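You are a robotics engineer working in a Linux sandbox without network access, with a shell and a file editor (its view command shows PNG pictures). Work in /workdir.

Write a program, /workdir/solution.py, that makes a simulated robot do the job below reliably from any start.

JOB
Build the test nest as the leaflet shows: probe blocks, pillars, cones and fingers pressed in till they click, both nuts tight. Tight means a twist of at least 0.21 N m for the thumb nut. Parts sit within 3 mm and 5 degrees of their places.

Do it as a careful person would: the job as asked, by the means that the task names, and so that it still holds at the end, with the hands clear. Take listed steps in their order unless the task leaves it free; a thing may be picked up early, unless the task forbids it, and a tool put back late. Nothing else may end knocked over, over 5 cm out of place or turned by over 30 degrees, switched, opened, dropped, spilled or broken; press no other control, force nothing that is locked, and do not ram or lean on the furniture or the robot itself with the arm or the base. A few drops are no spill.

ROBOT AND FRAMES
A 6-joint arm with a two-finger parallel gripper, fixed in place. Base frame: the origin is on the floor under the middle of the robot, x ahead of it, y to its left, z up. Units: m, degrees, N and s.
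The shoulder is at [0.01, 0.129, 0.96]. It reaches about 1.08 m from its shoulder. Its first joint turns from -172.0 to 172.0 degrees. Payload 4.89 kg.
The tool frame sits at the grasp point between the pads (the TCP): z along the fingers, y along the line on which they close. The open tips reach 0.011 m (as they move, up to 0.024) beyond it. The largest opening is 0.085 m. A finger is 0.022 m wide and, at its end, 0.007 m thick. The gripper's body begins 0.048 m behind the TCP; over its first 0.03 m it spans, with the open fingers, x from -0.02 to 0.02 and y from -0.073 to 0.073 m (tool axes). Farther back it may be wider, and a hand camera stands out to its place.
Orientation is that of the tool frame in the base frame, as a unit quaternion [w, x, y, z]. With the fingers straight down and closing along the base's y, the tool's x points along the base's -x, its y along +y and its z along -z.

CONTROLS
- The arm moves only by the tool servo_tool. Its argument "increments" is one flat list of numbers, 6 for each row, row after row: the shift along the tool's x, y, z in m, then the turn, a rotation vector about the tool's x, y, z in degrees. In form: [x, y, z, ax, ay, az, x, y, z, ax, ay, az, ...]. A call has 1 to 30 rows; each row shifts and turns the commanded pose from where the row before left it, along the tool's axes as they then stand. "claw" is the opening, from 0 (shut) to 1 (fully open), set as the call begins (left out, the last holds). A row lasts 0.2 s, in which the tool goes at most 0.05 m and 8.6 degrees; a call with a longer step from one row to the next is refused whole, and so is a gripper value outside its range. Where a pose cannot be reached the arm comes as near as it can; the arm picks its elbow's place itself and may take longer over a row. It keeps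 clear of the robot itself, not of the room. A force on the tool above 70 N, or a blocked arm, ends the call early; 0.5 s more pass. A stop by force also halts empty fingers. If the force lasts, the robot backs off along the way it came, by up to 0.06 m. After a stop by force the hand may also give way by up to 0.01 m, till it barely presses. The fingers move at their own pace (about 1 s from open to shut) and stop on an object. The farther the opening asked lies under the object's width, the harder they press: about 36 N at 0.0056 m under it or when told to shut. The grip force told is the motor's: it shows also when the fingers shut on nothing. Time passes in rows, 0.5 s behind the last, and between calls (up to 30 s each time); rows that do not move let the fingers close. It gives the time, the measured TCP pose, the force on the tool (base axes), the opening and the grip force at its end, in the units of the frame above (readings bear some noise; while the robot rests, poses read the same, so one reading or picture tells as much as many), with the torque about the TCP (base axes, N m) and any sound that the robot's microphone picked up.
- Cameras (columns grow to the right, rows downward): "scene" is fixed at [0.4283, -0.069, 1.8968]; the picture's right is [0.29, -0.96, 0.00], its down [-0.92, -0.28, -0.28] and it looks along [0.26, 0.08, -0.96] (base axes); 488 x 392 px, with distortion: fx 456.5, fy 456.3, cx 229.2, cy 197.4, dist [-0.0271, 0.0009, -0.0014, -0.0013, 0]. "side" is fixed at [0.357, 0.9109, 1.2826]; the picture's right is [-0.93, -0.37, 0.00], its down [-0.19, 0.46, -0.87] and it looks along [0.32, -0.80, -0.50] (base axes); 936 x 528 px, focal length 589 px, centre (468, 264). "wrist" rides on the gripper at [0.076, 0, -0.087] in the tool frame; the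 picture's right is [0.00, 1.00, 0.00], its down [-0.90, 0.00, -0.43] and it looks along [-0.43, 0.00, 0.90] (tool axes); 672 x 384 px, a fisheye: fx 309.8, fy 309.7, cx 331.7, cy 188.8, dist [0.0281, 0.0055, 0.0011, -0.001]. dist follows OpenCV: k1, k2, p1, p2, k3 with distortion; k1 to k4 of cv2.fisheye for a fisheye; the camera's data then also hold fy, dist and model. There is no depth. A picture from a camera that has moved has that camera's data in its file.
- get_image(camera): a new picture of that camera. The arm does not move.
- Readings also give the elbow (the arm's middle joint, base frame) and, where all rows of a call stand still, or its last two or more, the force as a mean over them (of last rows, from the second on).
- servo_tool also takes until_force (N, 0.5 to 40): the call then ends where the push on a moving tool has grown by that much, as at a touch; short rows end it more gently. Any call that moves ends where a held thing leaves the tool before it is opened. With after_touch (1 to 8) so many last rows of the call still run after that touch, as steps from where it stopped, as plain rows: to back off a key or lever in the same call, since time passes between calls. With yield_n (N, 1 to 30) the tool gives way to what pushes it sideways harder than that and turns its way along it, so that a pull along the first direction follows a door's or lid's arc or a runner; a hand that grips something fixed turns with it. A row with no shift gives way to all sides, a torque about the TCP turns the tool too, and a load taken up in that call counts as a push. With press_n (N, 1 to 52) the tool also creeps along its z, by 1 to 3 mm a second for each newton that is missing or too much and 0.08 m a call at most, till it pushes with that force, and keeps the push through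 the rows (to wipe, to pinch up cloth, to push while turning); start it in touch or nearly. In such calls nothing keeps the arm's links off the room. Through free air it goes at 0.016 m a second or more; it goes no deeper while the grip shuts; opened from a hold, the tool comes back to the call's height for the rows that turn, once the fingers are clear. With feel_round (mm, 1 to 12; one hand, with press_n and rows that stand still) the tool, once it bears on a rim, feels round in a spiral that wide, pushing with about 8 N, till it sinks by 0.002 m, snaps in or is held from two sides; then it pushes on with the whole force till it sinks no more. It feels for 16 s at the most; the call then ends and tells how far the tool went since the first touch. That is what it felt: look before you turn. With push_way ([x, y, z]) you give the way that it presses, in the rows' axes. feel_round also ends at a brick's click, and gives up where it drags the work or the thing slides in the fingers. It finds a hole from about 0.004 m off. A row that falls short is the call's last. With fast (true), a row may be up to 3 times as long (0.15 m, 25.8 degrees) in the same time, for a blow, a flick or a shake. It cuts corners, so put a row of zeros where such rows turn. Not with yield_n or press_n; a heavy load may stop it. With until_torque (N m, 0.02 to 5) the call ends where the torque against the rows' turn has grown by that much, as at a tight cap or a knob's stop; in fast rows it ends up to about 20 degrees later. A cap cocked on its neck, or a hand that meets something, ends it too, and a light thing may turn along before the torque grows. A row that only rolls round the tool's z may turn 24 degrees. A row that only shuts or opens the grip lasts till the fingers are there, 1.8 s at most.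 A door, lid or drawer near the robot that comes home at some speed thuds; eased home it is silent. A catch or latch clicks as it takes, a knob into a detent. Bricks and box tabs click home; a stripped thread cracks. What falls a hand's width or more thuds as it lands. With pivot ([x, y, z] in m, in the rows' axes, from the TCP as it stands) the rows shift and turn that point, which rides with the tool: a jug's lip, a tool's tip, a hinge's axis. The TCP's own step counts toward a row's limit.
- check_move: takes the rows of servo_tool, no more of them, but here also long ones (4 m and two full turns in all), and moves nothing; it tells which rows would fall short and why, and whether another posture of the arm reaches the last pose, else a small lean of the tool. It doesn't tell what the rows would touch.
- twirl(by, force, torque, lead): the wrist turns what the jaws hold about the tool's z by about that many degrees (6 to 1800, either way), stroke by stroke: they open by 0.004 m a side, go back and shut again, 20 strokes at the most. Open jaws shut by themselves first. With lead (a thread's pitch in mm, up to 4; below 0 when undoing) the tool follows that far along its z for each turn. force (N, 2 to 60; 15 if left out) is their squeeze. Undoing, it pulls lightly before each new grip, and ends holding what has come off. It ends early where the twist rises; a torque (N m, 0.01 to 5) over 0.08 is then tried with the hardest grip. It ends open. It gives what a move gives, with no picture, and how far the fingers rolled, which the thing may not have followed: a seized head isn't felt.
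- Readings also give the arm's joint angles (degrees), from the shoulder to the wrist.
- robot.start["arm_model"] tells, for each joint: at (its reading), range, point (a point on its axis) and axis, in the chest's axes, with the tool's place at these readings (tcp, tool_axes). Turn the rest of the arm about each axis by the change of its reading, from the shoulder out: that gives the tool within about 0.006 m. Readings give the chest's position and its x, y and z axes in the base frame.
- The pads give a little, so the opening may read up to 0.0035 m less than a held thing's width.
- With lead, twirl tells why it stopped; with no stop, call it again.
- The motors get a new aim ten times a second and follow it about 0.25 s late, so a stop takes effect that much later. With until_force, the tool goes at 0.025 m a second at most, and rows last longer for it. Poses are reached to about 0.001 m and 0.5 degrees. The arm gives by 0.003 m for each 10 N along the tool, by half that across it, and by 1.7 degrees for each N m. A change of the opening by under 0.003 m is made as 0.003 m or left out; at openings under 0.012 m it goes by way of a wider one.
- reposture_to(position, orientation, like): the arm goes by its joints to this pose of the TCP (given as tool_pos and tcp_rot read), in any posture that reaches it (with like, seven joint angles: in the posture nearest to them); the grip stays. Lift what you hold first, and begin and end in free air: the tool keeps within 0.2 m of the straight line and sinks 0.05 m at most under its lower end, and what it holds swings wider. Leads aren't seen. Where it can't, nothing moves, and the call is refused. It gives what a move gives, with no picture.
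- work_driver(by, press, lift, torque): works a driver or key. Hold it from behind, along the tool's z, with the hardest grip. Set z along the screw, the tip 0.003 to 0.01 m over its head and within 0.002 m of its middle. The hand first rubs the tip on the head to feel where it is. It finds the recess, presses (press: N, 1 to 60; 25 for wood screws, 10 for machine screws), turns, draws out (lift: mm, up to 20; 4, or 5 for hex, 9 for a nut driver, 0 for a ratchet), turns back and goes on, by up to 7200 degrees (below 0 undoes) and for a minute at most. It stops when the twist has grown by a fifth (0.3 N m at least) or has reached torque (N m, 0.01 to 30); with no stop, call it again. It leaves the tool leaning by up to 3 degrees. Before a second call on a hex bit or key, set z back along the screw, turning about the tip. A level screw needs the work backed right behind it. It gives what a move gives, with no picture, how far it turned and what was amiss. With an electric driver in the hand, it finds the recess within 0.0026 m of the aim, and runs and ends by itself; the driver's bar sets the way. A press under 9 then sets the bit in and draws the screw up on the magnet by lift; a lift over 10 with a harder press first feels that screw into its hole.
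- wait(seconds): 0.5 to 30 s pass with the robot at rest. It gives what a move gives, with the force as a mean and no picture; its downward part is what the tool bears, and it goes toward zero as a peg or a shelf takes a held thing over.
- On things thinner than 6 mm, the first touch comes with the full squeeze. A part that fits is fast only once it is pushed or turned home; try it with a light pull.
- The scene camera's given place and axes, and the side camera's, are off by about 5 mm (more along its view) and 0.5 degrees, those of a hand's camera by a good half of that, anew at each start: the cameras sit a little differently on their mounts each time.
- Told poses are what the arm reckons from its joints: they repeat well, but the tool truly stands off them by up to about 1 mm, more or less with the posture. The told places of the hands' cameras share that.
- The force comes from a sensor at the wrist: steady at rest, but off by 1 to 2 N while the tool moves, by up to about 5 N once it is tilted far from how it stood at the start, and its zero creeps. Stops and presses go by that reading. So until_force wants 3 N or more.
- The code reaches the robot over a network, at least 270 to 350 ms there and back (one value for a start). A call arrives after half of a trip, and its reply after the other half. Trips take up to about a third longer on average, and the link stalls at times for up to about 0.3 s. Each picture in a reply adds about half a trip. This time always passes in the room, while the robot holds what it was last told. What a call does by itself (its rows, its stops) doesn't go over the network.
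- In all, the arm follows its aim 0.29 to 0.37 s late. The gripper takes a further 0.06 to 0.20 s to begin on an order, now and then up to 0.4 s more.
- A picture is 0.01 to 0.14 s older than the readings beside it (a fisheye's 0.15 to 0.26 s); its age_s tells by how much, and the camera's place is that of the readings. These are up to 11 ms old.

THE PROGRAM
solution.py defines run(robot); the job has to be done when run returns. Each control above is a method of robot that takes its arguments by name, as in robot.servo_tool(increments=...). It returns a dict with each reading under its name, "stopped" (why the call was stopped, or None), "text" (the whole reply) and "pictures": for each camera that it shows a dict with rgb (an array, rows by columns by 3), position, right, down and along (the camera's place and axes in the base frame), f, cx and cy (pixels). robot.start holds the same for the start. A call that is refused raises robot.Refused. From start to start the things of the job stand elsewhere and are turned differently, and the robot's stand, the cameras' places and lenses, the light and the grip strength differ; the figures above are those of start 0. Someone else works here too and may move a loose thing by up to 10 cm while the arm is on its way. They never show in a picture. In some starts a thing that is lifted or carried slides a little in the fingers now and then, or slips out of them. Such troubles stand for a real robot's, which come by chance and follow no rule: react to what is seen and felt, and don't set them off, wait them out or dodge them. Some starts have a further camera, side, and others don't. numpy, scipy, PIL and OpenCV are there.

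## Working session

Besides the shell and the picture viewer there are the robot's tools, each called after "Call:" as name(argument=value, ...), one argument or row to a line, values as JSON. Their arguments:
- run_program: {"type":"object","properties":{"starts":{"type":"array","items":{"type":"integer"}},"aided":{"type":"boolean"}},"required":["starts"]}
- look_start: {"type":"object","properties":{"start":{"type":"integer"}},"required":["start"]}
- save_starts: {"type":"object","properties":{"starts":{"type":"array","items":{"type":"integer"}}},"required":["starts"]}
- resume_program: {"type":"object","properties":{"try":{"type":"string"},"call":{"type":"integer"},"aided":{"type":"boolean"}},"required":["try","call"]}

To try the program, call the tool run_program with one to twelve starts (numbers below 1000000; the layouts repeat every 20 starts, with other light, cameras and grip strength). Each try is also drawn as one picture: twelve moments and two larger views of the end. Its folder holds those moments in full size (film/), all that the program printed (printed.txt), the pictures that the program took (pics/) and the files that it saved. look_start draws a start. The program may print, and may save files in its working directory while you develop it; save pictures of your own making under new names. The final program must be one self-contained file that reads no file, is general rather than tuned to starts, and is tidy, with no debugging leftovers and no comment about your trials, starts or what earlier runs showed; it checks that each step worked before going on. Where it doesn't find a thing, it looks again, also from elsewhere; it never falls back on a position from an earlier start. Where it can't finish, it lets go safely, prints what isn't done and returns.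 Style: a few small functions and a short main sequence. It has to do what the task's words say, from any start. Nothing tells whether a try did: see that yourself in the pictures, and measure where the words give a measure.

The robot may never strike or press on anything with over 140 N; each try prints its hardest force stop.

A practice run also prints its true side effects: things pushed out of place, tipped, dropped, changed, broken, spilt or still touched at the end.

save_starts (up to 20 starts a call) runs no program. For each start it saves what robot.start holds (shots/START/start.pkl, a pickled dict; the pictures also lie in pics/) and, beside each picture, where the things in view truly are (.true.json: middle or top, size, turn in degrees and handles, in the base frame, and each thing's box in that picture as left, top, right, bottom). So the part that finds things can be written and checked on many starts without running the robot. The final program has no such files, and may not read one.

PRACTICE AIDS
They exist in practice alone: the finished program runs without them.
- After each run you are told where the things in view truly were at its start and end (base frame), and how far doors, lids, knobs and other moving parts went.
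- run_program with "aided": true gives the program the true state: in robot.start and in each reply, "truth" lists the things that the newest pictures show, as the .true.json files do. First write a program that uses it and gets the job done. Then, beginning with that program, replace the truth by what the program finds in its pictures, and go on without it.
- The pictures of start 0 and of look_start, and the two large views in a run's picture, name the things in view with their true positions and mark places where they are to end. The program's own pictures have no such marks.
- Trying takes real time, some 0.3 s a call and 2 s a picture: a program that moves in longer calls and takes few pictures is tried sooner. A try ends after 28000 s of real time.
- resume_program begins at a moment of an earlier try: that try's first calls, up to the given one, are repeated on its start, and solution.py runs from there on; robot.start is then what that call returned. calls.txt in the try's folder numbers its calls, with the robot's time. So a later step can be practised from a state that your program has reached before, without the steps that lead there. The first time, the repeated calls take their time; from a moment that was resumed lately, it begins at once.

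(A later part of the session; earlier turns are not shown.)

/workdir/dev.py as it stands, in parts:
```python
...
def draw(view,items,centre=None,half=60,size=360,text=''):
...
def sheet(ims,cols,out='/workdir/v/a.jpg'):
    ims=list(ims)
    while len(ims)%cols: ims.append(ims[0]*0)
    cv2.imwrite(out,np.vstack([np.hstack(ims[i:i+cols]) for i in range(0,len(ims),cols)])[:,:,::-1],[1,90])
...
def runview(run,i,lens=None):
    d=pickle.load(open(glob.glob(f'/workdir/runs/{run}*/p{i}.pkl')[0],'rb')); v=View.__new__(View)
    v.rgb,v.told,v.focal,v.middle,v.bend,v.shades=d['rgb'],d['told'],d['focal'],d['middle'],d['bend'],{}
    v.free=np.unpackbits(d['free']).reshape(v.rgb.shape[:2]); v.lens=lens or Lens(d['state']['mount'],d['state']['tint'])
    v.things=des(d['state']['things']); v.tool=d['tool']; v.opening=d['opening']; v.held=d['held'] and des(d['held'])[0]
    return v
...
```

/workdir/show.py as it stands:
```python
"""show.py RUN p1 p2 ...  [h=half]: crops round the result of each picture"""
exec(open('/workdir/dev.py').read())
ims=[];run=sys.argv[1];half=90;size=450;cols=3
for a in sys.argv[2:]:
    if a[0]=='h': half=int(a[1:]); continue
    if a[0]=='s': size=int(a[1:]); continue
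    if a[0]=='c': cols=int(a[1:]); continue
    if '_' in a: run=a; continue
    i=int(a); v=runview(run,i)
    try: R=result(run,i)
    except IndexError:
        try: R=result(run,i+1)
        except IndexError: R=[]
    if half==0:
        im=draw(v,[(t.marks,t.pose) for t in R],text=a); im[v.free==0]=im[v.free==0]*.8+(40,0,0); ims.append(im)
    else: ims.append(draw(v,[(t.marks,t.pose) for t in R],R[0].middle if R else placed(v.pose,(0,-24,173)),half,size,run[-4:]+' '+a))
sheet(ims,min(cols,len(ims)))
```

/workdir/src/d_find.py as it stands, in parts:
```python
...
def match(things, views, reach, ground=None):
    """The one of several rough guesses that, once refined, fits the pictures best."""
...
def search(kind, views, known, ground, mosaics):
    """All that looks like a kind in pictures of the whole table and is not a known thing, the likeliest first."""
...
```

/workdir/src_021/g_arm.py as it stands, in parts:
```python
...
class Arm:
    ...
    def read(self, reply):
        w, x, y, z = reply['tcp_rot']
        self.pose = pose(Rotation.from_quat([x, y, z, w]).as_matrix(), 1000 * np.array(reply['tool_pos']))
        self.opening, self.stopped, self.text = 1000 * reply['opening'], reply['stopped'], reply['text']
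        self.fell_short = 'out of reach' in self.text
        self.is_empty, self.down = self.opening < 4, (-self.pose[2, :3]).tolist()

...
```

```bash
cd /workdir && python show.py 022_start108 h60 s400 c3 249 250 269 270 271 && cp v/a.jpg v/b.jpg && python show.py 022_start108 h0 c2 271 272 273 292 022_start113 207 208
```

```text
(no output)
```

View /workdir/v/a.jpg

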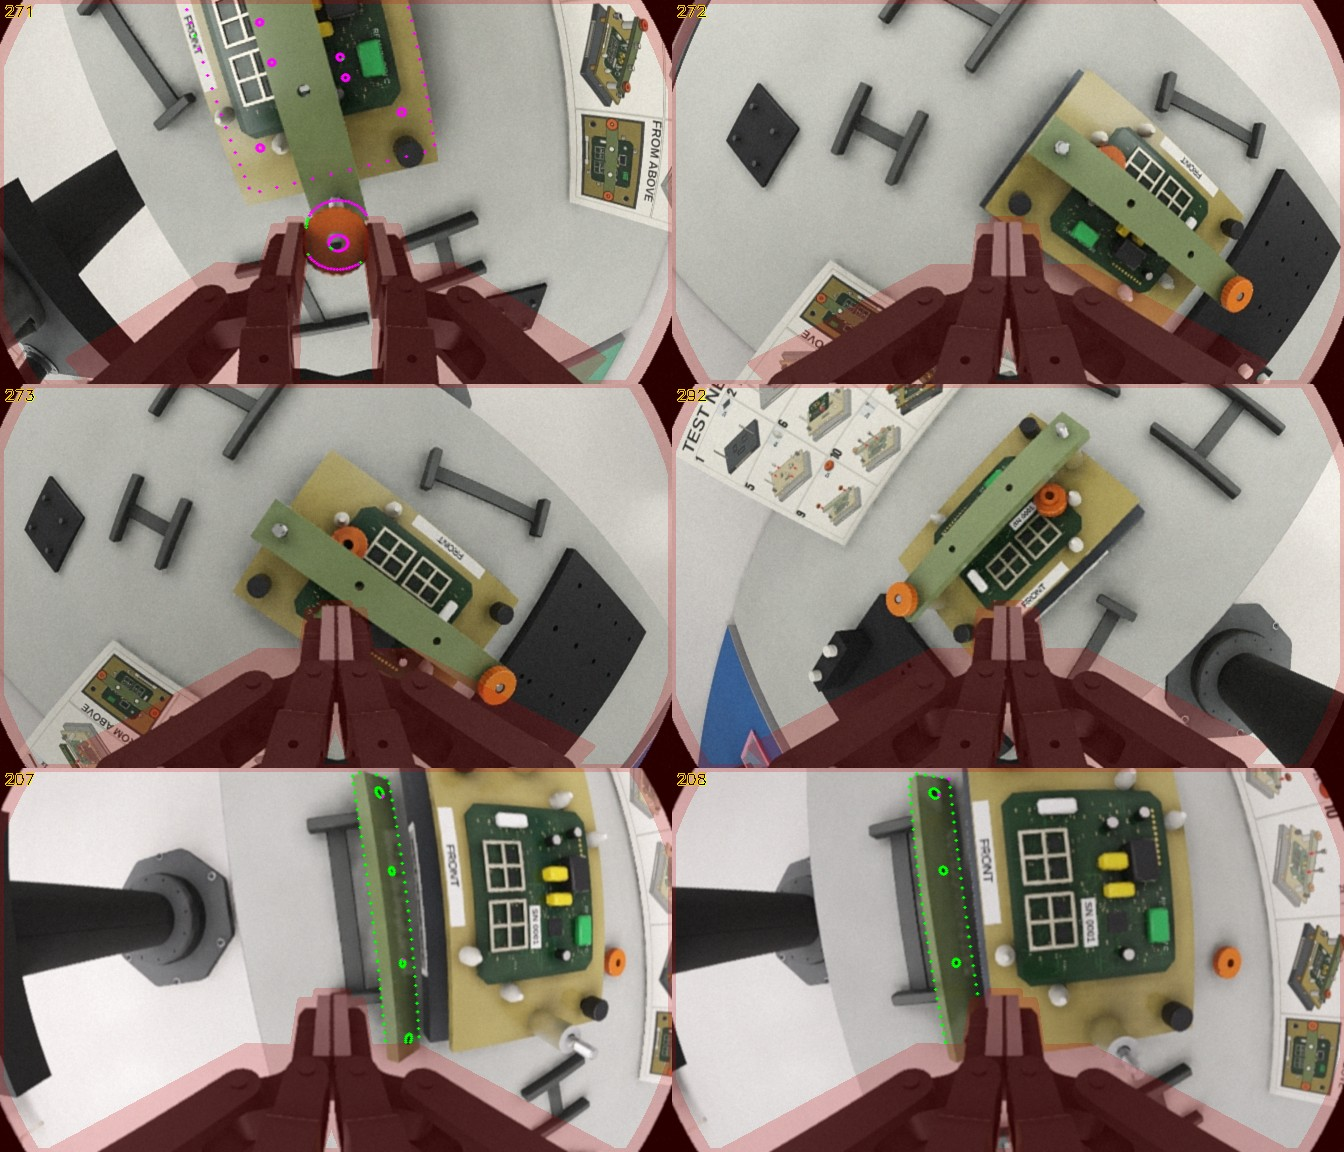

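View /workdir/v/b.jpg

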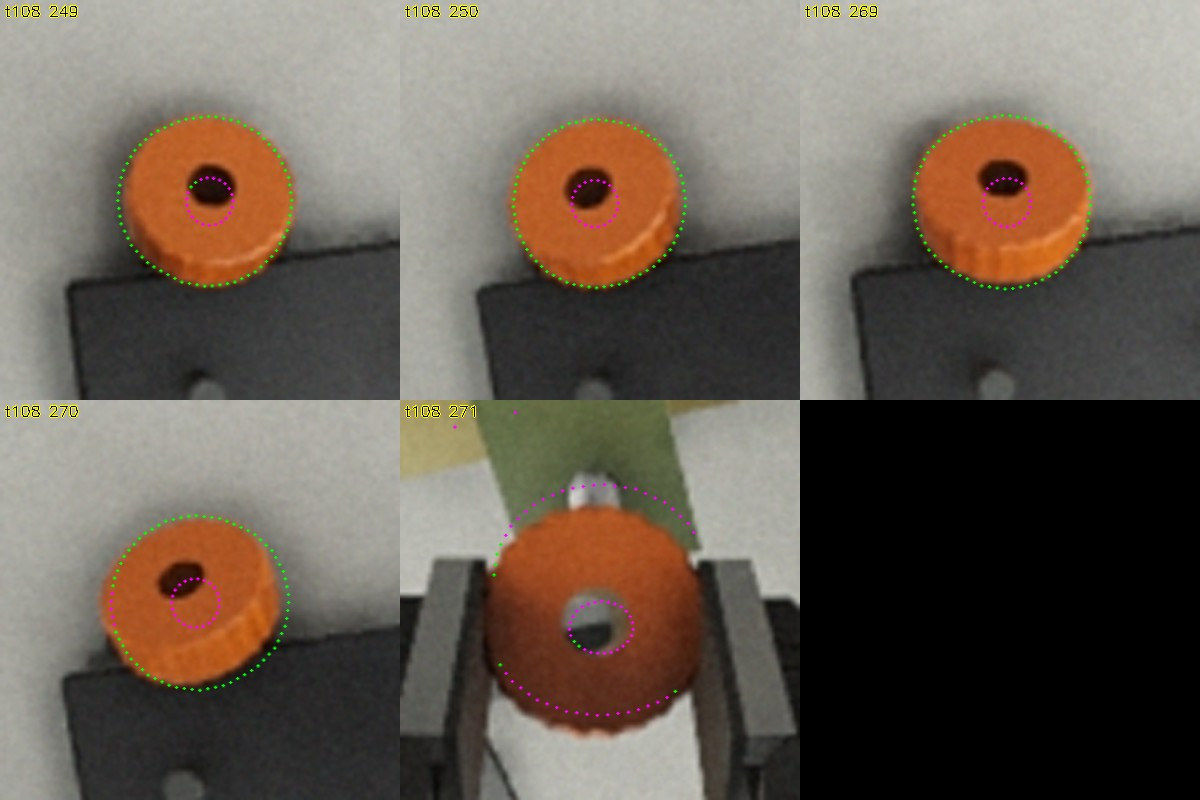

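```bash
cd /workdir && cat > t64.py <<'EOF'
import glob,re,collections
nm=collections.Counter(); 
for f in sorted(glob.glob('runs/01[5-9]*/out.txt')+glob.glob('runs/02*/out.txt')):
    L=open(f).read().split('\n'); idx=[i for i,l in enumerate(L) if l.startswith('  move')]
    end=[l for l in L if l.startswith('END')]
    for a,b in zip(idx,idx[1:]+[len(L)]):
        kind=re.match(r'  move (.*?) (press_in|set_down|lower_on|screw_on)',L[a]); nm[kind.group(1)]+=1
        body='\n'.join(L[a:b])
        m=re.search(r"c(\d+) t\d+ n(\d+) .*? p\[(.*?)\].*row (\d+): the held thing left",body)
        if m:
            r=re.findall(r'inspect p\d+ .*? -> (.*)',body[m.end():])[:1]
            print(f.split('/')[1],*kind.groups(),'row',m.group(4),'z',m.group(3).split()[-1],r[0][:62] if r else '', 'surveys',body.count('  survey'),'LAST' if b==len(L) else '',end[0][4:12] if end else '')
print(nm)
EOF
python t64.py; python show.py 022_start108 h0 c2 273 293 295 297; cat > t63.py <<'EOF'
exec(open('dev.py').read())
ims=[]
for i in (273,292,293,295,297,299):
    v=runview('022_start108',i); ims.append(draw(v,[],np.array([563,75,808.]),45,400,str(i)))
sheet(ims,3)
EOF
python t63.py
```

```text
015_start20 pillar set_down row 7 z 809.4 pillar [593.1 341.7 761.8] tilt90 yaw-121 sc0.87 surveys 0  step 12 
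015_start20 pillar set_down row 2 z 809. pillar [714.1 485.2 746.9] tilt90 yaw-12 sc0.81 surveys 0  step 12 
015_start20 cone press_in row 5 z 855.8 cone [709.7 309.7 760.9] tilt90 yaw-109 sc0.95 surveys 0  step 12 
015_start20 cone press_in row 3 z 843.8 cone [585.9 507.1 745.9] tilt90 yaw-166 sc0.84 surveys 0  step 12 
015_start20 cone set_down row 2 z 833.3 cone [604.5 386.3 765. ] tilt0 yaw-1 sc0.93 surveys 0  step 12 
015_start27 cone set_down row 3 z 801.2 cone [542.8 447.  745.7] tilt90 yaw-79 sc0.78 surveys 0  step 11 
015_start30 red block press_in row 6 z 896.2 red block [617.2 365.4 764.8] tilt90 yaw-94 sc0.74 surveys 0  step 2 t
015_start30 blue block set_down row 18 z 823.5 None surveys 1  step 2 t
015_start33 cone set_down row 10 z 799.7 cone [563.1 240.1 761.2] tilt90 yaw149 sc0.93 surveys 0  step 11 
015_start33 cone set_down row 15 z 821.6 None surveys 1  step 11 
015_start38 cone set_down row 4 z 887.2 cone [440.4  43.8 746. ] tilt90 yaw-79 sc0.54 surveys 0  step 10 
015_start42 cone set_down row 6 z 807.2 cone [494.8 287.2 758.3] tilt90 yaw-140 sc0.62 surveys 0  step 17 
015_start45 pillar press_in row 7 z 813.2 None surveys 1  step 19 
015_start45 sleeve lower_on row 5 z 901.5 sleeve [ 930.7 -333.5  749.6] tilt90 yaw-88 sc0.66 surveys 0  step 19 
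015_start57 carrier plate lower_on row 1 z 818.4 carrier plate [778.6   5.5 788.4] tilt0 yaw-91 sc0.65 surveys 3 LAST step 7 t
017_start41 pillar set_down row 6 z 868. pillar [776.3 405.5 747. ] tilt90 yaw40 sc0.80  surveys 0  step 10 
017_start41 pillar set_down row 10 z 809.9 pillar [526.7 357.5 761.6] tilt90 yaw-110 sc0.90  surveys 0  step 10 
017_start41 cone press_in row 11 z 859.3 cone [523.2 259.7 745.8] tilt90 yaw49 sc0.86  surveys 0  step 10 
017_start41 cone set_down row 2 z 775. None (cone [614.1 203.2 813.1] tilt94 yaw-172 sc0.43) surveys 0  step 10 
017_start48 yellow block set_down row 20 z 873.5 yellow block [584.7 405.9 767.6] tilt90 yaw-109 sc0.94  surveys 0  step 7 t
017_start48 carrier plate lower_on row 3 z 924.2 None (carrier plate [682.1 197.5 755.8] tilt0 yaw-176 sc0.04) surveys 4 LAST step 7 t
017_start51 pillar set_down row 4 z 813.2 pillar [592.9 140.3 746.6] tilt90 yaw-51 sc0.80  surveys 0  step 11 
017_start53 red block set_down row 7 z 804.8 red block [663.8 265.1 765.3] tilt90 yaw104 sc0.94  surveys 0  step 19 
017_start53 red block set_down row 23 z 819.1 red block [692.5 221.  765. ] tilt90 yaw22 sc0.83  surveys 0  step 19 
017_start53 red block set_down row 2 z 811.7 red block [691.8 220.6 764.9] tilt90 yaw23 sc0.87  surveys 0  step 19 
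017_start53 blue block set_down row 8 z 865.7 blue block [896.3 195.3 748.3] tilt90 yaw32 sc0.80  surveys 0  step 19 
017_start53 blue block set_down row 22 z 849.8 blue block [689.1 157.7 764. ] tilt90 yaw148 sc0.92  surveys 0  step 19 
017_start53 pillar set_down row 13 z 804.2 pillar [660.9 209.5 762. ] tilt90 yaw-178 sc0.84  surveys 0  step 19 
017_start56 carrier plate lower_on row 3 z 941.7 None (carrier plate [762.3 165.6 761. ] tilt9 yaw104 sc0.07) surveys 4 LAST step 7 t
020_start60 pillar press_in row 15 z 916.5 pillar [736.5 194.8 747. ] tilt90 yaw133 sc0.80  surveys 0  step 19 
020_start63 pillar press_in row 1 z 806.2 pillar [702.9 361.1 762. ] tilt90 yaw-151 sc0.87  surveys 0  step 19 
020_start63 pillar press_in row 9 z 828.5 None (pillar [805.9 157.1 773.1] tilt0 yaw0 sc0.88) surveys 1  step 19 
020_start63 cone set_down row 2 z 774.4 None (cone [508.2 315.  756.7] tilt90 yaw-47 sc0.36) surveys 1  step 19 
020_start64 pillar set_down row 1 z 783.8 pillar [459.7 108.9 747.1] tilt90 yaw-92 sc0.80  surveys 0  step 19 
020_start71 blue block set_down row 12 z 804.4 None (blue block [808.5 362.3 764.5] tilt180 yaw166 sc0.00) surveys 1  step 19 
020_start77 red block press_in row 1 z 810.9 red block [782.1 384.1 765.9] tilt0 yaw1 sc0.94  surveys 0  step 19 
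020_start77 sleeve lower_on row 3 z 828.6 sleeve [ 777.9 -365.2  759.5] tilt0 yaw4 sc0.93  surveys 0  step 19 
020_start77 thumb nut screw_on row 9 z 838.4 thumb nut [ 773.7 -385.5  746.2] tilt0 yaw1 sc0.91  surveys 0  step 19 
021_start80 red block press_in row 26 z 935.2 red block [750.6  13.2 783.7] tilt180 yaw106 sc0.88  surveys 0  step 19 
021_start80 red block press_in row 1 z 798.7 red block [751.5  40.6 771.3] tilt90 yaw87 sc0.83  surveys 0  step 19 
021_start80 pillar press_in row 8 z 844. pillar [672.4 266.7 761.8] tilt90 yaw-153 sc0.85  surveys 0  step 19 
021_start80 sleeve lower_on row 5 z 820.4 sleeve [ 912.3 -406.6  749.3] tilt90 yaw22 sc0.68  surveys 0  step 19 
021_start87 pillar press_in row 2 z 791.5 None (pillar [712.8 -97.2 773.3] tilt0 yaw2 sc0.89) surveys 1  step 19 
021_start92 red block set_down row 30 z 823.8 red block [675.8 371.3 765.4] tilt90 yaw-39 sc0.85  surveys 0  step 16 
021_start92 thumb nut screw_on row 6 z 856.4 thumb nut [ 813.9 -309.3  750.4] tilt0 yaw3 sc0.92  surveys 0  step 16 
021_start92 thumb nut screw_on row 11 z 848.5 thumb nut [ 680.1 -217.3  745.5] tilt0 yaw2 sc0.76  surveys 0  step 16 
021_start93 pillar set_down row 16 z 807.5 pillar [627.2 290.2 761.8] tilt90 yaw63 sc0.86  surveys 0  step 18 
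022_start103 cone press_in row 5 z 830.2 None (cone [834.  450.7 767.1] tilt90 yaw105 sc0.36) surveys 4 LAST step 11 
022_start108 cone press_in row 13 z 882.1 cone [617.7 301.9 761.2] tilt90 yaw-11 sc0.92  surveys 0  step 17 
022_start108 cone set_down row 24 z 791.8 None (cone [507.8 548.4 759.3] tilt90 yaw-176 sc0.36) surveys 1  step 17 
022_start113 blue block set_down row 23 z 847. None (blue block [743.8 165.1 777.6] tilt92 yaw-164 sc0.22) surveys 1  step 15 
022_start113 blue block set_down row 15 z 814.6 blue block [680.8 183.3 764.2] tilt90 yaw93 sc0.91  surveys 0  step 15 
022_start113 cone set_down row 6 z 805.4 cone [637.  214.5 761.1] tilt90 yaw119 sc0.93  surveys 0  step 15 
022_start113 press bar lower_on row 7 z 865.4 press bar [593.7 -92.  754.3] tilt42 yaw-1 sc0.84  surveys 3 LAST step 15 
022_start116 cone set_down row 14 z 806.2 cone [585.4 438.8 761.3] tilt90 yaw-63 sc0.93  surveys 0  step 19 
Counter({'cone': 708, 'pillar': 510, 'red block': 159, 'yellow block': 134, 'blue block': 128, 'thumb nut': 119, 'sleeve': 104, 'finger': 92, 'carrier plate': 61, 'board': 59, 'press bar': 52})
```

View /workdir/v/a.jpg

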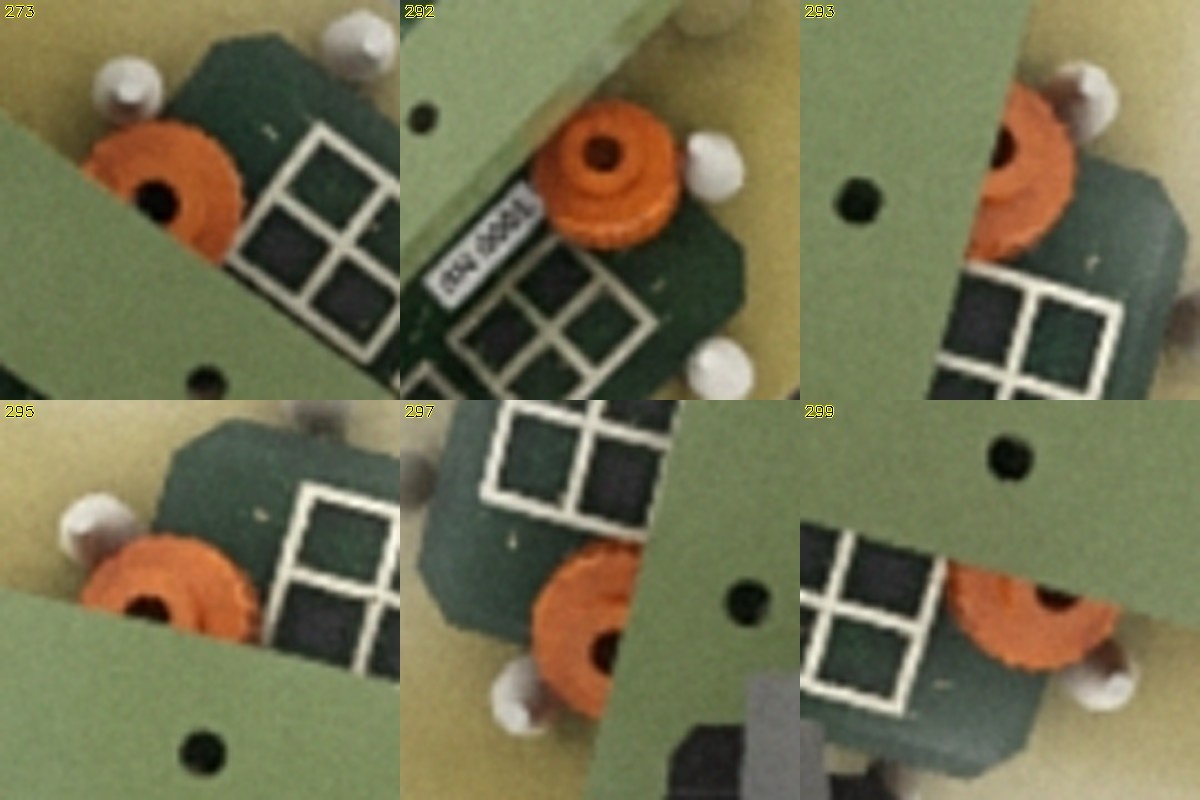

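```bash
cd /workdir && for s in 100 102 104 105 108 110 112 113 116 117 118; do echo == $s; grep "^STEP\|Trying\|Looking\|  survey p\|  track\|^END" runs/022_start$s/out.txt | awk '/^STEP/{s=$2" "$3;next}{print "  ["s"]", substr($0,1,95)}'; done
```

```text
== 100
  []   survey p26 mount [-3.1  1.3 -0.5 -0.   0.3  0.1] 
  [9 cone] Trying again: the fingers stopped 4 mm short of the cone.
  [9 cone]   track holder [ 1.6 -2.2 -0.  -0.   0.   0.2]
  [10 cone]   track holder [ 1.4 -2.1 -0.  -0.   0.   0. ]
  [19 finger] Trying again: the finger did not click.
  [19 finger] END step 19 t2670 real4896 cpu204 end
== 102
  []   survey p26 mount [-1.2 -0.2 -1.4 -0.3  0.1  0.1] 
  [4 pillar] Trying again: the fingers shut to 0.0 mm on the pillar.
  [19 finger] END step 19 t2410 real4464 cpu203 end
== 104
  [] Looking again: the base was not found.
  []   survey p44 mount [ 1.3  0.   3.  -0.1 -0.1 -0. ] 
  [1 yellow] Trying again: the fingers shut to 0.0 mm on the yellow block.
  [10 cone]   survey p187 mount [ 1.3  0.   3.  -0.1 -0.1 -0. ] 
  [10 cone] Trying again: the fingers shut to 0.0 mm on the cone.
  [10 cone] Trying again: the fingers shut to 0.0 mm on the cone.
  [10 cone] Trying again: the fingers shut to 0.0 mm on the cone.
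  [10 cone] Trying again: the fingers shut to 0.0 mm on the cone.
  [10 cone]   track holder [ 1.5  1.9 -0.   0.   0.   0.5]
  [11 cone]   survey p288 mount [ 1.3  0.   3.  -0.1 -0.1 -0. ] 
  [11 cone]   track holder [-1.5  0.   0.   0.   0.   0.1]
  [19 finger] END step 19 t3186 real5334 cpu386 end
== 105
  []   survey p26 mount [ 1.3 -2.7 -2.8 -0.3  0.1  0. ] 
  [9 cone]   track holder [ 2.3  2.4  0.  -0.   0.  -1.1]
  [17 thumb]   track base [-0.7 -3.2 -0.  -0.  -0.   1.3]
  [19 finger] END step 19 t2188 real4155 cpu154 end
== 108
  []   survey p26 mount [-1.3 -1.4 -5.  -0.1 -0.1 -0.2] 
  [8 cone] Trying again: the arm was stopped on its way: stopped in row 13: the held thing left the tool; 
  [8 cone]   survey p135 mount [-1.3 -1.4 -5.  -0.1 -0.1 -0.2] 
  [8 cone] Trying again: the arm was stopped on its way: stopped in row 24: the held thing left the tool; 
  [8 cone] Trying again: the cone did not click.
  [8 cone]   track holder [ 0.4 -2.4  0.   0.  -0.   0.5]
  [8 cone] Trying again: the cone did not click.
  [17 thumb] Trying again: the fingers stopped 6 mm short of the thumb nut.
  [17 thumb] Trying again: the fingers shut to 17.6 mm on the thumb nut.
  [17 thumb]   survey p291 mount [-1.3 -1.4 -5.  -0.1 -0.1 -0.2] 
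  [17 thumb] Trying again: the thumb nut has slipped out.
  [17 thumb]   survey p317 mount [-1.3 -1.4 -5.  -0.1 -0.1 -0.2] 
  [17 thumb]   survey p335 mount [-1.3 -1.4 -5.  -0.1 -0.1 -0.2] 
  [17 thumb]   survey p353 mount [-1.3 -1.4 -5.  -0.1 -0.1 -0.2] 
  [17 thumb] END step 17 t2942 real4680 cpu215 end
== 110
  []   survey p26 mount [ 0.2  0.3 -2.3 -0.4  0.1  0. ] 
  [6 pillar] Trying again: the fingers stopped 4 mm short of the pillar.
  [19 finger] END step 19 t2371 real4439 cpu196 end
== 112
  []   survey p26 mount [ 0.5  2.5  1.  -0.   0.3 -0. ] 
  [16 thumb] Trying again: the fingers stopped 6 mm short of the thumb nut.
  [19 finger] END step 19 t2297 real3973 cpu156 end
== 113
  []   survey p26 mount [ 0.3 -2.   5.8  0.  -0.   0.1] 
  [2 blue]   survey p63 mount [ 0.3 -2.   5.8  0.  -0.   0.1] 
  [2 blue] Trying again: the arm was stopped on its way: stopped in row 23: the held thing left the tool; 
  [2 blue] Trying again: the arm was stopped on its way: stopped in row 15: the held thing left the tool; 
  [8 cone] Trying again: the arm was stopped on its way: stopped in row 6: the held thing left the tool; t
  [15 press] Trying again: the arm was stopped on its way: stopped in row 7: the held thing left the tool; t
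  [15 press]   survey p236 mount [ 0.3 -2.   5.8  0.  -0.   0.1] 
  [15 press]   survey p256 mount [ 0.3 -2.   5.8  0.  -0.   0.1] 
  [15 press]   survey p276 mount [ 0.3 -2.   5.8  0.  -0.   0.1] 
  [15 press] END step 15 t2134 real3174 cpu239 end
== 116
  []   survey p26 mount [ 2.4  1.5  6.1 -0.   0.2  0. ] 
  [5 pillar]   track holder [ 2.6 -2.1 -0.   0.  -0.  -0.6]
  [9 cone] Trying again: the arm was stopped on its way: stopped in row 14: the held thing left the tool; 
  [19 finger] END step 19 t2289 real4204 cpu153 end
== 117
  []   survey p26 mount [-1.6 -1.2 -0.6  0.1  0.4  0.1] 
  [6 pillar]   survey p97 mount [-1.6 -1.2 -0.6  0.1  0.4  0.1] 
  [9 cone]   track holder [-0.4 -1.6  0.  -0.   0.   0.1]
  [9 cone]   track holder [ 2.2 -0.2 -0.  -0.  -0.   0.2]
  [19 finger] END step 19 t2504 real4266 cpu197 end
== 118
  []   survey p26 mount [ 1.6  0.8 -6.  -0.2  0.1 -0. ] 
  [9 cone] Trying again: the fingers shut to 0.0 mm on the cone.
  [19 finger] END step 19 t2368 real4400 cpu189 end
```

```bash
cd /workdir && F="grep -v ^.[a-z\ ]*\[.*sc[01]...$"; python lg.py 022_start100 19 19 | cut -c1-230 | head -30;  python lg.py 022_start108 8 8 | grep -v "^ [a-z ]*\[.*sc[01]...$" | cut -c1-220 | sed -n 18,70p
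```

```text
== 022_start100
STEP 19 finger c903 t2461 real4322 cpu196
 nest p220 [ 0. 0.3 -0. ] sc0.26
 inspect p222 finger [803.8 386.5 813. ] tilt0 yaw-1 sc0.95 -> finger [803.9 386.9 813.3] tilt0 yaw1 sc0.94
 move finger press_in goal [35. 0. 12.] up1.0 w15 worth0.79 short0.0 spread5 pick tilt0 cam0.0 slant0 at [803.9 386.9 833.1]
 - c929 t2515 n3 {claw: 0.0} p[804.1 386.6 832.4] F[0.2, -0.9, -0.2] o14.9 
 aim p223 held [-0.2 -0.5 -2.8 0. -0. 0. ] sc0.19>0.22 T [765.8 24.4 871.6]
 - c934 t2542 n2 {press_n: 25, feel_round: 4} p[765.1 25. 916.9] F[-1.6, -1.0, 9.8] o14.3 | went: [0.0003, 0.0002, -0.0031]
 aim p224 held [-0.5 -0.9 -2.7 -0. 0. -0. ] sc0.02>0.19 T [765.8 24.4 871.6]
 - c939 t2558 n2 {press_n: 25, feel_round: 6} p[767.5 24. 871. ] F[-1.2, -1.2, 3.5] o14.3 r 2: SANK | went: [0.0016, -0.0005, -0.046] | r 2: SANK
 - c940 t2576 n2 {press_n: 34, feel_round: 1} p[767.6 24.1 871. ] F[-5.7, 0.9, 8.8] o14.3 | went: [0.0001, 0.0001, 0.0]
 aim p225 held [-0.1 -0.1 0.7 -0. 0. 0. ] sc0.19>0.23 T [803.9 386.7 832.4]
 - c945 t2590 n19 {until_force: 4} p[804.7 386.6 831.5] F[0.2, -2.4, 2.0] o14.3
Trying again: the finger did not click.
 nest p233 [0.2 0.4 0. ] sc0.26
 inspect p235 finger [803.9 386.9 813.3] tilt0 yaw1 sc1.00 -> finger [803.3 387.3 813.1] tilt0 yaw-0 sc0.95
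 move finger press_in goal [35. 0. 12.] up1.0 w15 worth0.79 short0.0 spread5 pick tilt0 cam-0.0 slant0 at [803.3 387.3 832.9]
 - c973 t2645 n3 {claw: 0.0} p[803.4 387.1 832. ] F[-0.4, -1.6, 1.2] o14.9 
 aim p236 held [-0.3 0.1 -0.6 0. 0. 0. ] sc0.12>0.13 T [766.1 24.4 871.4]
 - c978 t2665 n2 {press_n: 25, feel_round: 4} p[766. 23.6 871.2] F[0.9, 0.3, 0.9] o14.9 r 2: SANK | went: [-0.0003, -0.0005, -0.0011] | heard: snap | r 2: SANK
The test nest is built.
END step 19 t2670 real4896 cpu204 end
 inspect p102 cone [603.2 271.7 748. ] tilt0 yaw3 sc0.93 -> cone [617.7 301.9 761.2] tilt90 yaw-11 sc0.92
Trying again: the arm was stopped on its way: r 13: the held thing left the tool.
 nest p110 [ 0.5 -0.8 -0. ] sc0.69
 inspect p112 cone [617.7 301.9 761.2] tilt90 yaw-11 sc0.92 -> cone [618. 302. 760.8] tilt90 yaw-11 sc0.93
 move cone set_down goal [-8.7 -0. 6. ] up0.0 w12 worth0.83 short0.0 spread5 pick tilt0 cam-0.0 slant0 at [613. 302.9 779.1]
 - c454 t1051 n3 {claw: 0.0} p[613.7 303.2 779.8] F[-0.3, 1.3, 3.1] o11.5 
 aim p113 held [-0.2 -1.7 0.8 0. -0. -0. ] sc0.27>0.75 T [551.5 412. 780. ]
 - c459 t1061 n2 {until_force: 4} p[551.3 411.5 780. ] F[-1.0, -0.7, 2.7] o11.5
 inspect p115 cone [549.3 408.2 761. ] tilt90 yaw-120 sc1.00 -> cone [547.8 406. 761.1] tilt90 yaw-120 sc0.93
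 move cone set_down goal [-75. -40. 0.] up1.0 w12 worth0.07 short3.3 spread5 pick tilt20 cam-0.3 slant70 at [545. 401.1 781.7]
 - c470 t1084 n3 {claw: 0.0} p[545.2 400.3 782.2] F[-0.7, -0.7, 0.2] o11.5 
 - c472 t1091 n24 p[506.2 503.3 791.8] F[-2.1, -0.1, 3.2] o0.0 r 24: the held thing left the tool 
 inspect p117 cone [515.6 484.4 763. ] tilt0 yaw30 sc0.93 -> None (cone [507.8 548.4 759.3] tilt90 yaw-176 sc0.36)
 survey p135 mount [-1.3 -1.4 -5. -0.1 -0.1 -0.2]
 hints [(finger, 0.28)]
Trying again: the arm was stopped on its way: r 24: the held thing left the tool.
 nest p143 [ 0.5 -0.8 -0. ] sc0.68
 inspect p145 cone [531.6 259.8 745. ] tilt89 yaw44 sc0.78 -> cone [531.4 259.9 746.2] tilt90 yaw45 sc0.79
 move cone set_down goal [ 8.7 -0. 6. ] up-0.0 rough w17 worth0.45 short0.0 spread5 pick tilt10 cam-0.2 slant10 at [531.1 265.4 766. ]
 - c542 t1243 n3 {claw: 0.0} p[531.6 266.3 765.6] F[-0.2, 2.4, 1.4] o12.0 
 aim p146 held [-0.1 2.7 -0.2 0. -0. -0. ] sc0.24>0.48 T [543. 409.9 780.4]
 - c547 t1253 n2 {until_force: 4} p[543.6 409.5 781.4] F[-0.8, -0.5, 1.5] o12.0 r 2: TOUCH 
 inspect p148 cone [549.3 408.2 761. ] tilt90 yaw120 sc1.00 -> cone [551. 404.1 761.3] tilt90 yaw147 sc0.93
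 move cone set_down goal [-75. -40. 0.] up1.0 w12 worth0.07 short3.3 spread5 pick tilt20 cam-0.3 slant70 at [546.2 407.2 781.9]
 - c558 t1276 n3 {claw: 0.0} p[546.5 407.8 782. ] F[0.6, 0.8, 4.0] o12.0 
 aim p149 held [ 0.1 2. 0.1 0. -0. 0. ] sc0.08>0.11 T [504.7 501.5 770.8]
 - c564 t1290 n3 {until_force: 4} p[504.8 501.8 774.5] F[-2.2, -1.1, 4.5] o12.0 r 3: TOUCH 
 inspect p151 cone [514.5 483.3 765. ] tilt0 yaw30 sc1.00 -> cone [513.5 482.6 765. ] tilt0 yaw-0 sc0.93
 move cone press_in goal [-40. 61.5 8. ] up1.0 w12 worth0.54 short0.0 spread5 pick tilt0 cam0.0 slant0 at [513.5 482.6 781.3]
 - c575 t1316 n3 {claw: 0.0} p[514. 483.5 781. ] F[-0.9, -0.8, 1.0] o12.0 
 aim p152 held [ 0. 0.2 -0.6 -0. 0. 0. ] sc0.02>0.06 T [650.9 159.4 820. ]
 - c580 t1336 n2 {press_n: 25, feel_round: 4} p[652.3 162.3 822. ] F[0.0, -1.6, 0.6] o12.0 r 2: SANK | went: [0.0011, 0.0028, -0.0026] | r 2: SANK
 - c581 t1353 n2 {press_n: 34, feel_round: 1} p[652.5 162.2 822.6] F[-0.1, 0.4, 6.7] o12.0 | went: [0.0, -0.0001, 0.0006]
 aim p153 held [-0. 0.4 -1.5 -0. -0. 0. ] sc0.09>0.17 T [650.9 159.4 820. ]
 - c586 t1373 n2 {press_n: 25, feel_round: 6} p[650.9 159.4 821. ] F[0.0, -1.5, 1.5] o11.5 r 2: SANK | went: [0.0001, 0.0, -0.0052] | r 2: SANK
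 - c587 t1391 n2 {press_n: 34, feel_round: 1} p[651. 159.4 821.4] F[-2.6, -1.0, 9.1] o11.5 | went: [0.0001, 0.0, 0.0004]
 aim p154 held [-0. -0.5 1.1 -0. -0. -0. ] sc0.15>0.31 T [513.5 483.5 781. ]
 - c592 t1403 n4 {until_force: 4} p[513.3 483.1 786.4] F[0.6, -0.5, 1.2] o11.5 r 4: TOUCH 
 - c593 t1404 n3 {until_force: 6} p[513.3 483.3 786.3] F[-0.1, -0.8, 0.2] o11.5 r 3: TOUCH 
 - c594 t1415 n2 {press_n: 10, feel_round: 3} p[514.2 484.5 780.4] F[-0.2, -0.7, 0.8] o11.5 r 2: SANK | went: [0.0008, 0.0004, -0.0002] | r 2: SANK
Trying again: the cone did not click.
 nest p162 [ 0.6 -0.4 -0.2] sc0.69
 track holder [ 0.4 -2.4 0. 0. -0. 0.5]
 inspect p164 cone [513.5 482.6 765. ] tilt0 yaw-0 sc1.00 -> cone [512.7 484. 764.9] tilt0 yaw0 sc0.93
 move cone press_in goal [-40. 61.5 8. ] up1.0 w12 worth0.54 short0.0 spread5 pick tilt0 cam-0.0 slant0 at [512.7 484. 781.2]
 - c623 t1473 n3 {claw: 0.0} p[512.9 483.7 780.3] F[-0.2, -0.8, 0.7] o12.0 
 aim p165 held [ 0.1 0. -0.6 -0.1 -0. -0. ] sc0.08>0.16 T [651.2 158.2 819.4]
 - c628 t1493 n2 {press_n: 25, feel_round: 4} p[652.6 160.7 821.5] F[0.4, -0.9, -0.1] o12.0 r 2: SANK | went: [0.0012, 0.0023, -0.0022] | r 2: SANK
 - c629 t1511 n2 {press_n: 34, feel_round: 1} p[652.6 160.7 821.9] F[-2.1, 1.3, 7.2] o12.0 | went: [0.0, 0.0, 0.0004]
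 aim p166 held [-0.3 1.3 -3.3 0. 0. -0. ] sc0.19>0.36 T [651.2 158.2 819.4]
 - c634 t1526 n2 {press_n: 25, feel_round: 6} p[651.4 159.7 818.4] F[0.6, -0.7, 1.3] o11.5 r 2: SANK | went: [0.0002, 0.0019, -0.0061] | r 2: SANK
 - c635 t1543 n2 {press_n: 34, feel_round: 1} p[651.7 159.9 819.1] F[-1.8, 0.5, 9.0] o11.5 | went: [0.0003, 0.0, 0.0006]
 aim p167 held [ 0. -0.1 -0.1 -0. -0. 0. ] sc0.40>0.40 T [512.8 483.7 780.3]
```

```bash
cd /workdir && python lg.py 022_start104 9 11 -q | grep -v "^ [a-z ]*\[.*sc[01]...$\|^ aim" | cut -c1-170 | head -75; python lo.py 022 thumb | cut -c1-200
```

```text
== 022_start104
STEP 9 cone c546 t1238 real1732 cpu146
 inspect p144 cone [745. 164.6 745.6] tilt90 yaw59 sc0.87 -> cone [744.9 165. 745.7] tilt90 yaw59 sc0.92
 inspect p146 finger [708.8 181.9 813. ] tilt0 yaw-1 sc0.95 -> finger [708.7 182.1 813.2] tilt0 yaw1 sc0.95
 inspect p148 cone [455.7 -91.7 745.8] tilt90 yaw-30 sc0.51 -> cone [457.2 -92. 745.9] tilt90 yaw-28 sc0.78
 move cone set_down goal [ 8.7 -0. 6. ] up0.0 w12 worth0.83 short0.0 spread5 pick tilt0 cam0.0 slant0 at [452.8 -89.6 764.2]
 inspect p151 cone [598.8 210.1 761. ] tilt90 yaw120 sc1.00 -> cone [598.1 211.8 761.1] tilt90 yaw121 sc0.95
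 move cone set_down goal [-25. -40. 0.] up1.0 w12 worth0.06 short3.3 spread5 pick tilt20 cam-0.3 slant70 at [595.1 216.6 781.8]
 inspect p154 cone [563.7 235.1 765. ] tilt0 yaw-15 sc1.00 -> cone [562.6 236.1 765. ] tilt0 yaw-15 sc0.93
 move cone press_in goal [-69. 30. 8.] up1.0 w12 worth0.54 short0.0 spread5 pick tilt0 cam0.0 slant0 at [562.6 236.1 781.3]
STEP 10 cone c606 t1387 real1931 cpu171
 inspect p157 cone [744.9 165. 745.7] tilt90 yaw59 sc0.92 -> cone [745.1 164.6 745.6] tilt90 yaw59 sc0.88
 inspect p159 finger [708.7 182.1 813.2] tilt0 yaw1 sc0.95 -> finger [708.7 181.9 813.2] tilt0 yaw2 sc0.95
 inspect p161 cone [ 655.9 -312.2 751.3] tilt88 yaw-87 sc0.41 -> None (cone [ 546.5 -364.3 746. ] tilt90 yaw78 sc0.37)
 inspect p163 cone [ 727.7 -400.1 753. ] tilt90 yaw-12 sc0.41 -> None (cone [ 583. -299.9 745.9] tilt90 yaw-145 sc0.32)
 inspect p165 cone [ 655.6 -277.3 753.1] tilt89 yaw76 sc0.34 -> None (cone [ 546.2 -362.7 745.9] tilt90 yaw78 sc0.35)
 inspect p169 cone [560.3 30.3 799.9] tilt90 yaw178 sc0.66 -> None (cone [528.9 8.2 746. ] tilt90 yaw-110 sc0.40)
 inspect p169 cone [719.5 247. 811.1] tilt89 yaw61 sc0.27 -> None (cone [528.9 8.2 746. ] tilt90 yaw-110 sc0.40)
 survey p187 mount [ 1.3 0. 3. -0.1 -0.1 -0. ]
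 hints [(finger, 0.28), (sleeve, 0.44), (sleeve, 0.32), (sleeve, 0.31), (sleeve, 0.3), (cone, 0.32), (cone, 0.27), (cone, 0.27), (cone, 0.27)]
 inspect p189 cone [744.2 165.3 744.8] tilt93 yaw62 sc0.70 -> cone [745.1 164.8 745.6] tilt90 yaw59 sc0.90
 inspect p191 finger [707.9 181.7 812. ] tilt2 yaw-1 sc0.95 -> finger [708.6 181.9 813.1] tilt0 yaw2 sc0.95
 inspect p195 cone [ 654.4 -180.5 806.9] tilt96 yaw-171 sc0.55 -> cone [536.1 -59.5 770.5] tilt92 yaw-93 sc0.66
 inspect p195 cone [536.8 -86.3 752.6] tilt90 yaw105 sc0.44 -> cone [536.1 -59.5 770.5] tilt92 yaw-93 sc0.66
 move cone set_down goal [ 8.7 -0. 6. ] up-0.0 w27 worth0.53 short0.0 spread3 pick tilt2 cam-0.0 slant0 at [528.3 -56.3 789. ]
Trying again: the fingers shut to 0.0 mm on the cone.
 nest p203 [ 0.7 -0.1 -0.3] sc0.63
 inspect p205 cone [745.1 164.8 745.6] tilt90 yaw59 sc0.90 -> cone [744.9 164.7 745.7] tilt90 yaw59 sc0.87
 inspect p207 finger [708.6 181.9 813.1] tilt0 yaw2 sc0.95 -> finger [708.4 181.7 813.1] tilt0 yaw3 sc0.95
 inspect p211 cone [551.5 -33.9 796. ] tilt89 yaw78 sc0.54 -> None (cone [ 697.2 -230.3 759.6] tilt90 yaw-164 sc0.40)
 inspect p211 cone [536.5 -60.7 749.2] tilt92 yaw-68 sc0.32 -> None (cone [ 697.2 -230.3 759.6] tilt90 yaw-164 sc0.40)
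 inspect p213 cone [716.5 189.8 813.6] tilt93 yaw21 sc0.27 -> cone [709.3 182.5 824.9] tilt0 yaw-1 sc0.72
 move cone press_in goal [ 40. -61.5 8. ] up1.0 w12 worth0.38 short0.0 spread5 pick tilt10 cam-0.2 slant10 at [709.3 186.5 842.7]
Trying again: the fingers shut to 0.0 mm on the cone.
 nest p221 [ 0.7 0. -0.2] sc0.63
 inspect p223 cone [744.9 164.7 745.7] tilt90 yaw59 sc0.87 -> cone [745. 164.7 745.4] tilt90 yaw59 sc0.90
 inspect p225 finger [708.8 181.9 813.1] tilt0 yaw2 sc0.95 -> finger [707.7 181.6 813.4] tilt0 yaw1 sc0.94
 inspect p227 cone [708.1 181.7 824.4] tilt12 yaw0 sc0.75 -> cone [707.7 182.3 824.9] tilt15 yaw-0 sc0.79
 move cone set_down goal [-75. 40. 0.] up1.0 w12 worth0.16 short0.0 spread5 pick tilt0 cam-0.0 slant15 at [707.3 182.9 843.1]
Trying again: the fingers shut to 0.0 mm on the cone.
 nest p235 [ 0.7 0.1 -0.2] sc0.63
 inspect p237 cone [745. 164.7 745.4] tilt90 yaw59 sc0.90 -> cone [744.9 164.8 745.6] tilt90 yaw59 sc0.87
 inspect p239 finger [707.9 181.7 813.1] tilt0 yaw3 sc0.94 -> finger [709.4 182. 813.2] tilt0 yaw-0 sc0.95
 inspect p241 cone [709.5 182.8 824.3] tilt18 yaw-1 sc0.81 -> cone [709.3 183. 824.8] tilt18 yaw-1 sc0.80
 move cone set_down goal [-75. 40. 0.] up1.0 w12 worth-0.02 short0.0 spread5 pick tilt10 cam-0.2 slant8 at [710. 177.7 844.6]
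Trying again: the fingers shut to 0.0 mm on the cone.
 nest p249 [ 0.7 0.1 -0.2] sc0.63
 track holder [ 1.5 1.9 -0. 0. 0. 0.5]
 inspect p253 cone [812.2 137.6 745.7] tilt90 yaw66 sc0.85 -> cone [812.4 137.5 745.5] tilt90 yaw66 sc0.83
 inspect p253 cone [744.9 164.8 745.6] tilt90 yaw59 sc0.87 -> cone [812.4 137.5 745.5] tilt90 yaw66 sc0.83
 move cone set_down goal [ 8.7 -0. 6. ] up0.0 w27 worth0.51 short0.0 spread3 pick tilt0 cam-0.0 slant0 at [804.7 137.3 765.9]
 inspect p256 cone [600.7 208.6 761. ] tilt90 yaw121 sc1.00 -> cone [593.9 204.7 760.9] tilt90 yaw120 sc0.92
 move cone set_down goal [-25. -40. 0.] up1.0 w12 worth0.07 short3.3 spread5 pick tilt20 cam-0.3 slant70 at [591.1 209.6 781.5]
 inspect p259 cone [565.5 233.3 765. ] tilt0 yaw-14 sc1.00 -> cone [565. 233.7 765. ] tilt0 yaw0 sc0.93
 move cone press_in goal [ 40. -61.5 8. ] up1.0 w12 worth0.54 short0.0 spread5 pick tilt0 cam0.0 slant0 at [565. 233.7 781.3]
STEP 11 cone c900 t2074 real2962 cpu325
 inspect p262 cone [693.5 315.9 774. ] tilt91 yaw-177 sc0.27 -> None (cone [679.1 99.5 760.9] tilt90 yaw15 sc0.41)
 inspect p264 cone [719.3 248.4 809.8] tilt88 yaw71 sc0.27 -> None (cone [686.4 26.6 799.9] tilt90 yaw-71 sc0.42)
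 inspect p266 cone [536.1 -59.5 770.5] tilt92 yaw-93 sc0.66 -> None (cone [573.7 25.8 815.7] tilt90 yaw-171 sc0.41)
 inspect p268 cone [711.5 182.4 824.8] tilt18 yaw-0 sc0.80 -> cone [711. 182.9 825. ] tilt18 yaw2 sc0.80
 inspect p270 finger [711.5 182.1 813.2] tilt0 yaw2 sc0.94 -> finger [711.6 182.1 813.1] tilt0 yaw-1 sc0.95
 survey p288 mount [ 1.3 0. 3. -0.1 -0.1 -0. ]
 hints [(sleeve, 0.43), (cone, 0.43), (cone, 0.42), (cone, 0.41), (cone, 0.37)]
 track holder [-1.5 0. 0. 0. 0. 0.1]
 inspect p290 cone [420.1 199.1 744. ] tilt94 yaw-123 sc0.51 -> cone [420.3 200.3 745.9] tilt90 yaw-127 sc0.67
 move cone set_down goal [-5. 3.7 6. ] up0.0 w12 worth0.83 short0.0 spread5 pick tilt0 cam0.0 slant0 at [423.3 204.4 764.2]
 inspect p293 cone [600.7 210.1 761. ] tilt90 yaw-149 sc1.00 -> cone [599.8 211. 761.1] tilt90 yaw-149 sc0.93
 move cone set_down goal [-25. -40. -0.] up1.0 w12 worth0.06 short3.3 spread5 pick tilt20 cam-0.3 slant70 at [594.9 208.1 781.7]
 inspect p296 cone [565.5 234.7 765. ] tilt0 yaw-14 sc1.00 -> cone [564.1 235.4 765.2] tilt0 yaw-1 sc0.93
 move cone press_in goal [ 69. -30. 8.] up1.0 w12 worth0.54 short0.0 spread5 pick tilt0 cam0.0 slant0 at [564.1 235.4 781.5]
END step 19 t3186 real5334 cpu386 end
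00 g[-0.4 -0.4 -0.4] [ 0.5 -1.2 0.7 0.4 0.1 -0. ] sc0.18>0.65 : f(-0,-1,8) f(0,-1,6) f(0,-1,4) f(1,-1,1) f(1,-1,1) f(1,-1,-0) OPEN
00 g[-0.2 0.4 0.3] [ 0.4 -0.2 1.9 0.1 0.1 -0. ] sc0.18>0.52 : f(-0,-0,7) f(2,-0,5) f(2,-0,4) f(1,-1,3) f(1,-1,0) f(1,0,-1) OPEN
02 g[-0.7 0.2 0.5] [ 0.6 1.1 0. -0.5 0.3 0. ] sc0.34>0.72 : f(0,0,7) f(0,1,4) f(0,1,3) f(2,1,1) f(2,1,0) f(1,1,-0) OPEN
02 g[-0.9 -0.6 0. ] [ 1. -1.2 -0.1 0.4 0.4 0. ] sc0.30>0.73 : f(0,0,13) P(0,0,7) f(0,1,4) f(0,1,2) f(0,1,0) f(0,1,0) f(0,1,-1) OPEN
04 g[-0.4 -0.4 0.2] [-0.3 1.2 -0.5 -0.3 -0. 0. ] sc0.48>0.76 : f(1,0,9) P(-1,1,7) f(-0,1,4) f(-1,1,3) f(-1,1,0) f(-1,1,0) f(-2,1,-1) OPEN
04 g[-0.2 0.2 -0.4] [ 0.5 -0.2 0.7 0. 0.2 -0. ] sc0.37>0.59 : f(0,0,8) f(1,0,6) f(1,-0,4) f(1,-0,2) f(1,0,0) f(1,-0,0) OPEN
05 g[ 0. -0.1 0. ] [ 0.4 0.4 0.6 -0.1 0.1 -0. ] sc0.37>0.52 : f(1,0,10) P(-3,0,7) f(-3,0,5) f(-3,0,3) f(-3,0,1) f(-4,0,-0) f(-3,1,-1) OPEN
05 g[ 0.2 -0.2 0.5] [ 0.5 -1.4 0.4 0.4 0.1 -0. ] sc0.28>0.74 : f(0,-0,7) f(1,-0,6) f(2,-1,3) f(1,-0,0) f(1,-0,2) f(1,-1,2) OPEN
08 g[-0.1 0.6 0.4] [ 0.9 0.1 0.6 -0. 0.4 -0. ] sc0.29>0.71 : f(0,0,7) f(1,1,6) f(1,1,4) f(1,1,2) f(2,2,1) f(1,1,1) OPEN
08 g[ 0.2 -0.5 6.2] [-1.3 0.1 3. 0. 0.1 0. ] sc0.12>0.53 : f(0,0,13) P(3,5,5) f(2,1,5) OPEN
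10 g[ 0.8 0.5 -0.1] [ 0.7 0.3 0.7 -0.1 0.2 -0. ] sc0.31>0.53 : f(1,0,14) P(-1,1,7) f(-1,0,4) f(-1,1,3) f(-1,0,2) f(-2,0,-0) f(-1,1,-1) OPEN
10 g[0.4 0.3 0.5] [ 0.5 -0.2 0.8 0.1 0.2 0. ] sc0.36>0.52 : f(0,0,7) f(-1,1,4) f(-1,1,4) f(-1,0,2) f(-1,0,0) f(-1,1,0) OPEN
12 g[-0.6 0. 0.4] [ 0.8 -0.2 1.5 0.1 0.2 0. ] sc0.20>0.58 : f(0,-1,7) f(1,-1,5) f(1,-1,4) f(1,-0,2) f(2,-0,1) f(1,-1,1) OPEN
12 g[ 0.6 -0.3 0.4] [-0.1 0. -1.4 -0.1 0. -0. ] sc0.43>0.52 : f(0,-0,15) P(1,-1,9) f(0,-1,6) f(0,-1,5) f(1,-2,3) f(1,-2,3) f(0,-2,2) OPEN
16 g[ 0.5 -0.1 0.2] [ 0.5 -1.5 -0.3 0.6 0.2 -0. ] sc0.26>0.70 : f(0,-1,15) P(-1,1,8) f(-2,1,6) f(-2,1,5) f(-2,1,3) f(-2,1,2) f(-2,1,1) OPEN
16 g[ 0.4 -0.6 0.1] [ 1.9 -1.3 -1.1 0.2 0.3 0. ] sc0.30>0.82 : f(-0,-1,13) P(1,-1,6) f(-0,-0,2) f(-0,-0,2) f(-0,-0,-1) f(-0,-0,-1) f(-0,-0,-2) OPEN
17 g[-0.6 -0.1 0. ] [ 0.3 -1.4 -1. 0.4 0.1 -0. ] sc0.56>0.79 : f(1,0,7) f(1,0,4) f(1,0,3) f(1,0,2) f(1,0,0) f(1,0,-1) OPEN
17 g[0. 0.3 0.7] [ 1.1 -0.8 1.3 0.2 0.3 -0. ] sc0.10>0.64 : f(-0,0,7) f(2,-0,5) f(2,-0,4) f(2,-0,2) f(2,0,-0) f(2,-0,-1) f(2,-0,-0) f(2,-0,-0) OPEN
18 g[ 0.5 0.2 -0.2] [ 0.5 -0.4 -0.7 0.1 0.1 0. ] sc0.67>0.73 : f(0,1,14) P(-0,1,9) f(-2,1,6) f(-2,1,6) f(-2,1,4) f(-2,1,2) f(-2,1,2) OPEN
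18 g[-0.5 0.6 0.5] [ 1. -0.3 0.4 0. 0.1 -0. ] sc0.37>0.69 : f(-0,0,7) f(0,1,5) f(-0,1,4) f(-1,1,2) f(-1,1,0) f(-0,-0,-2) OPEN
```

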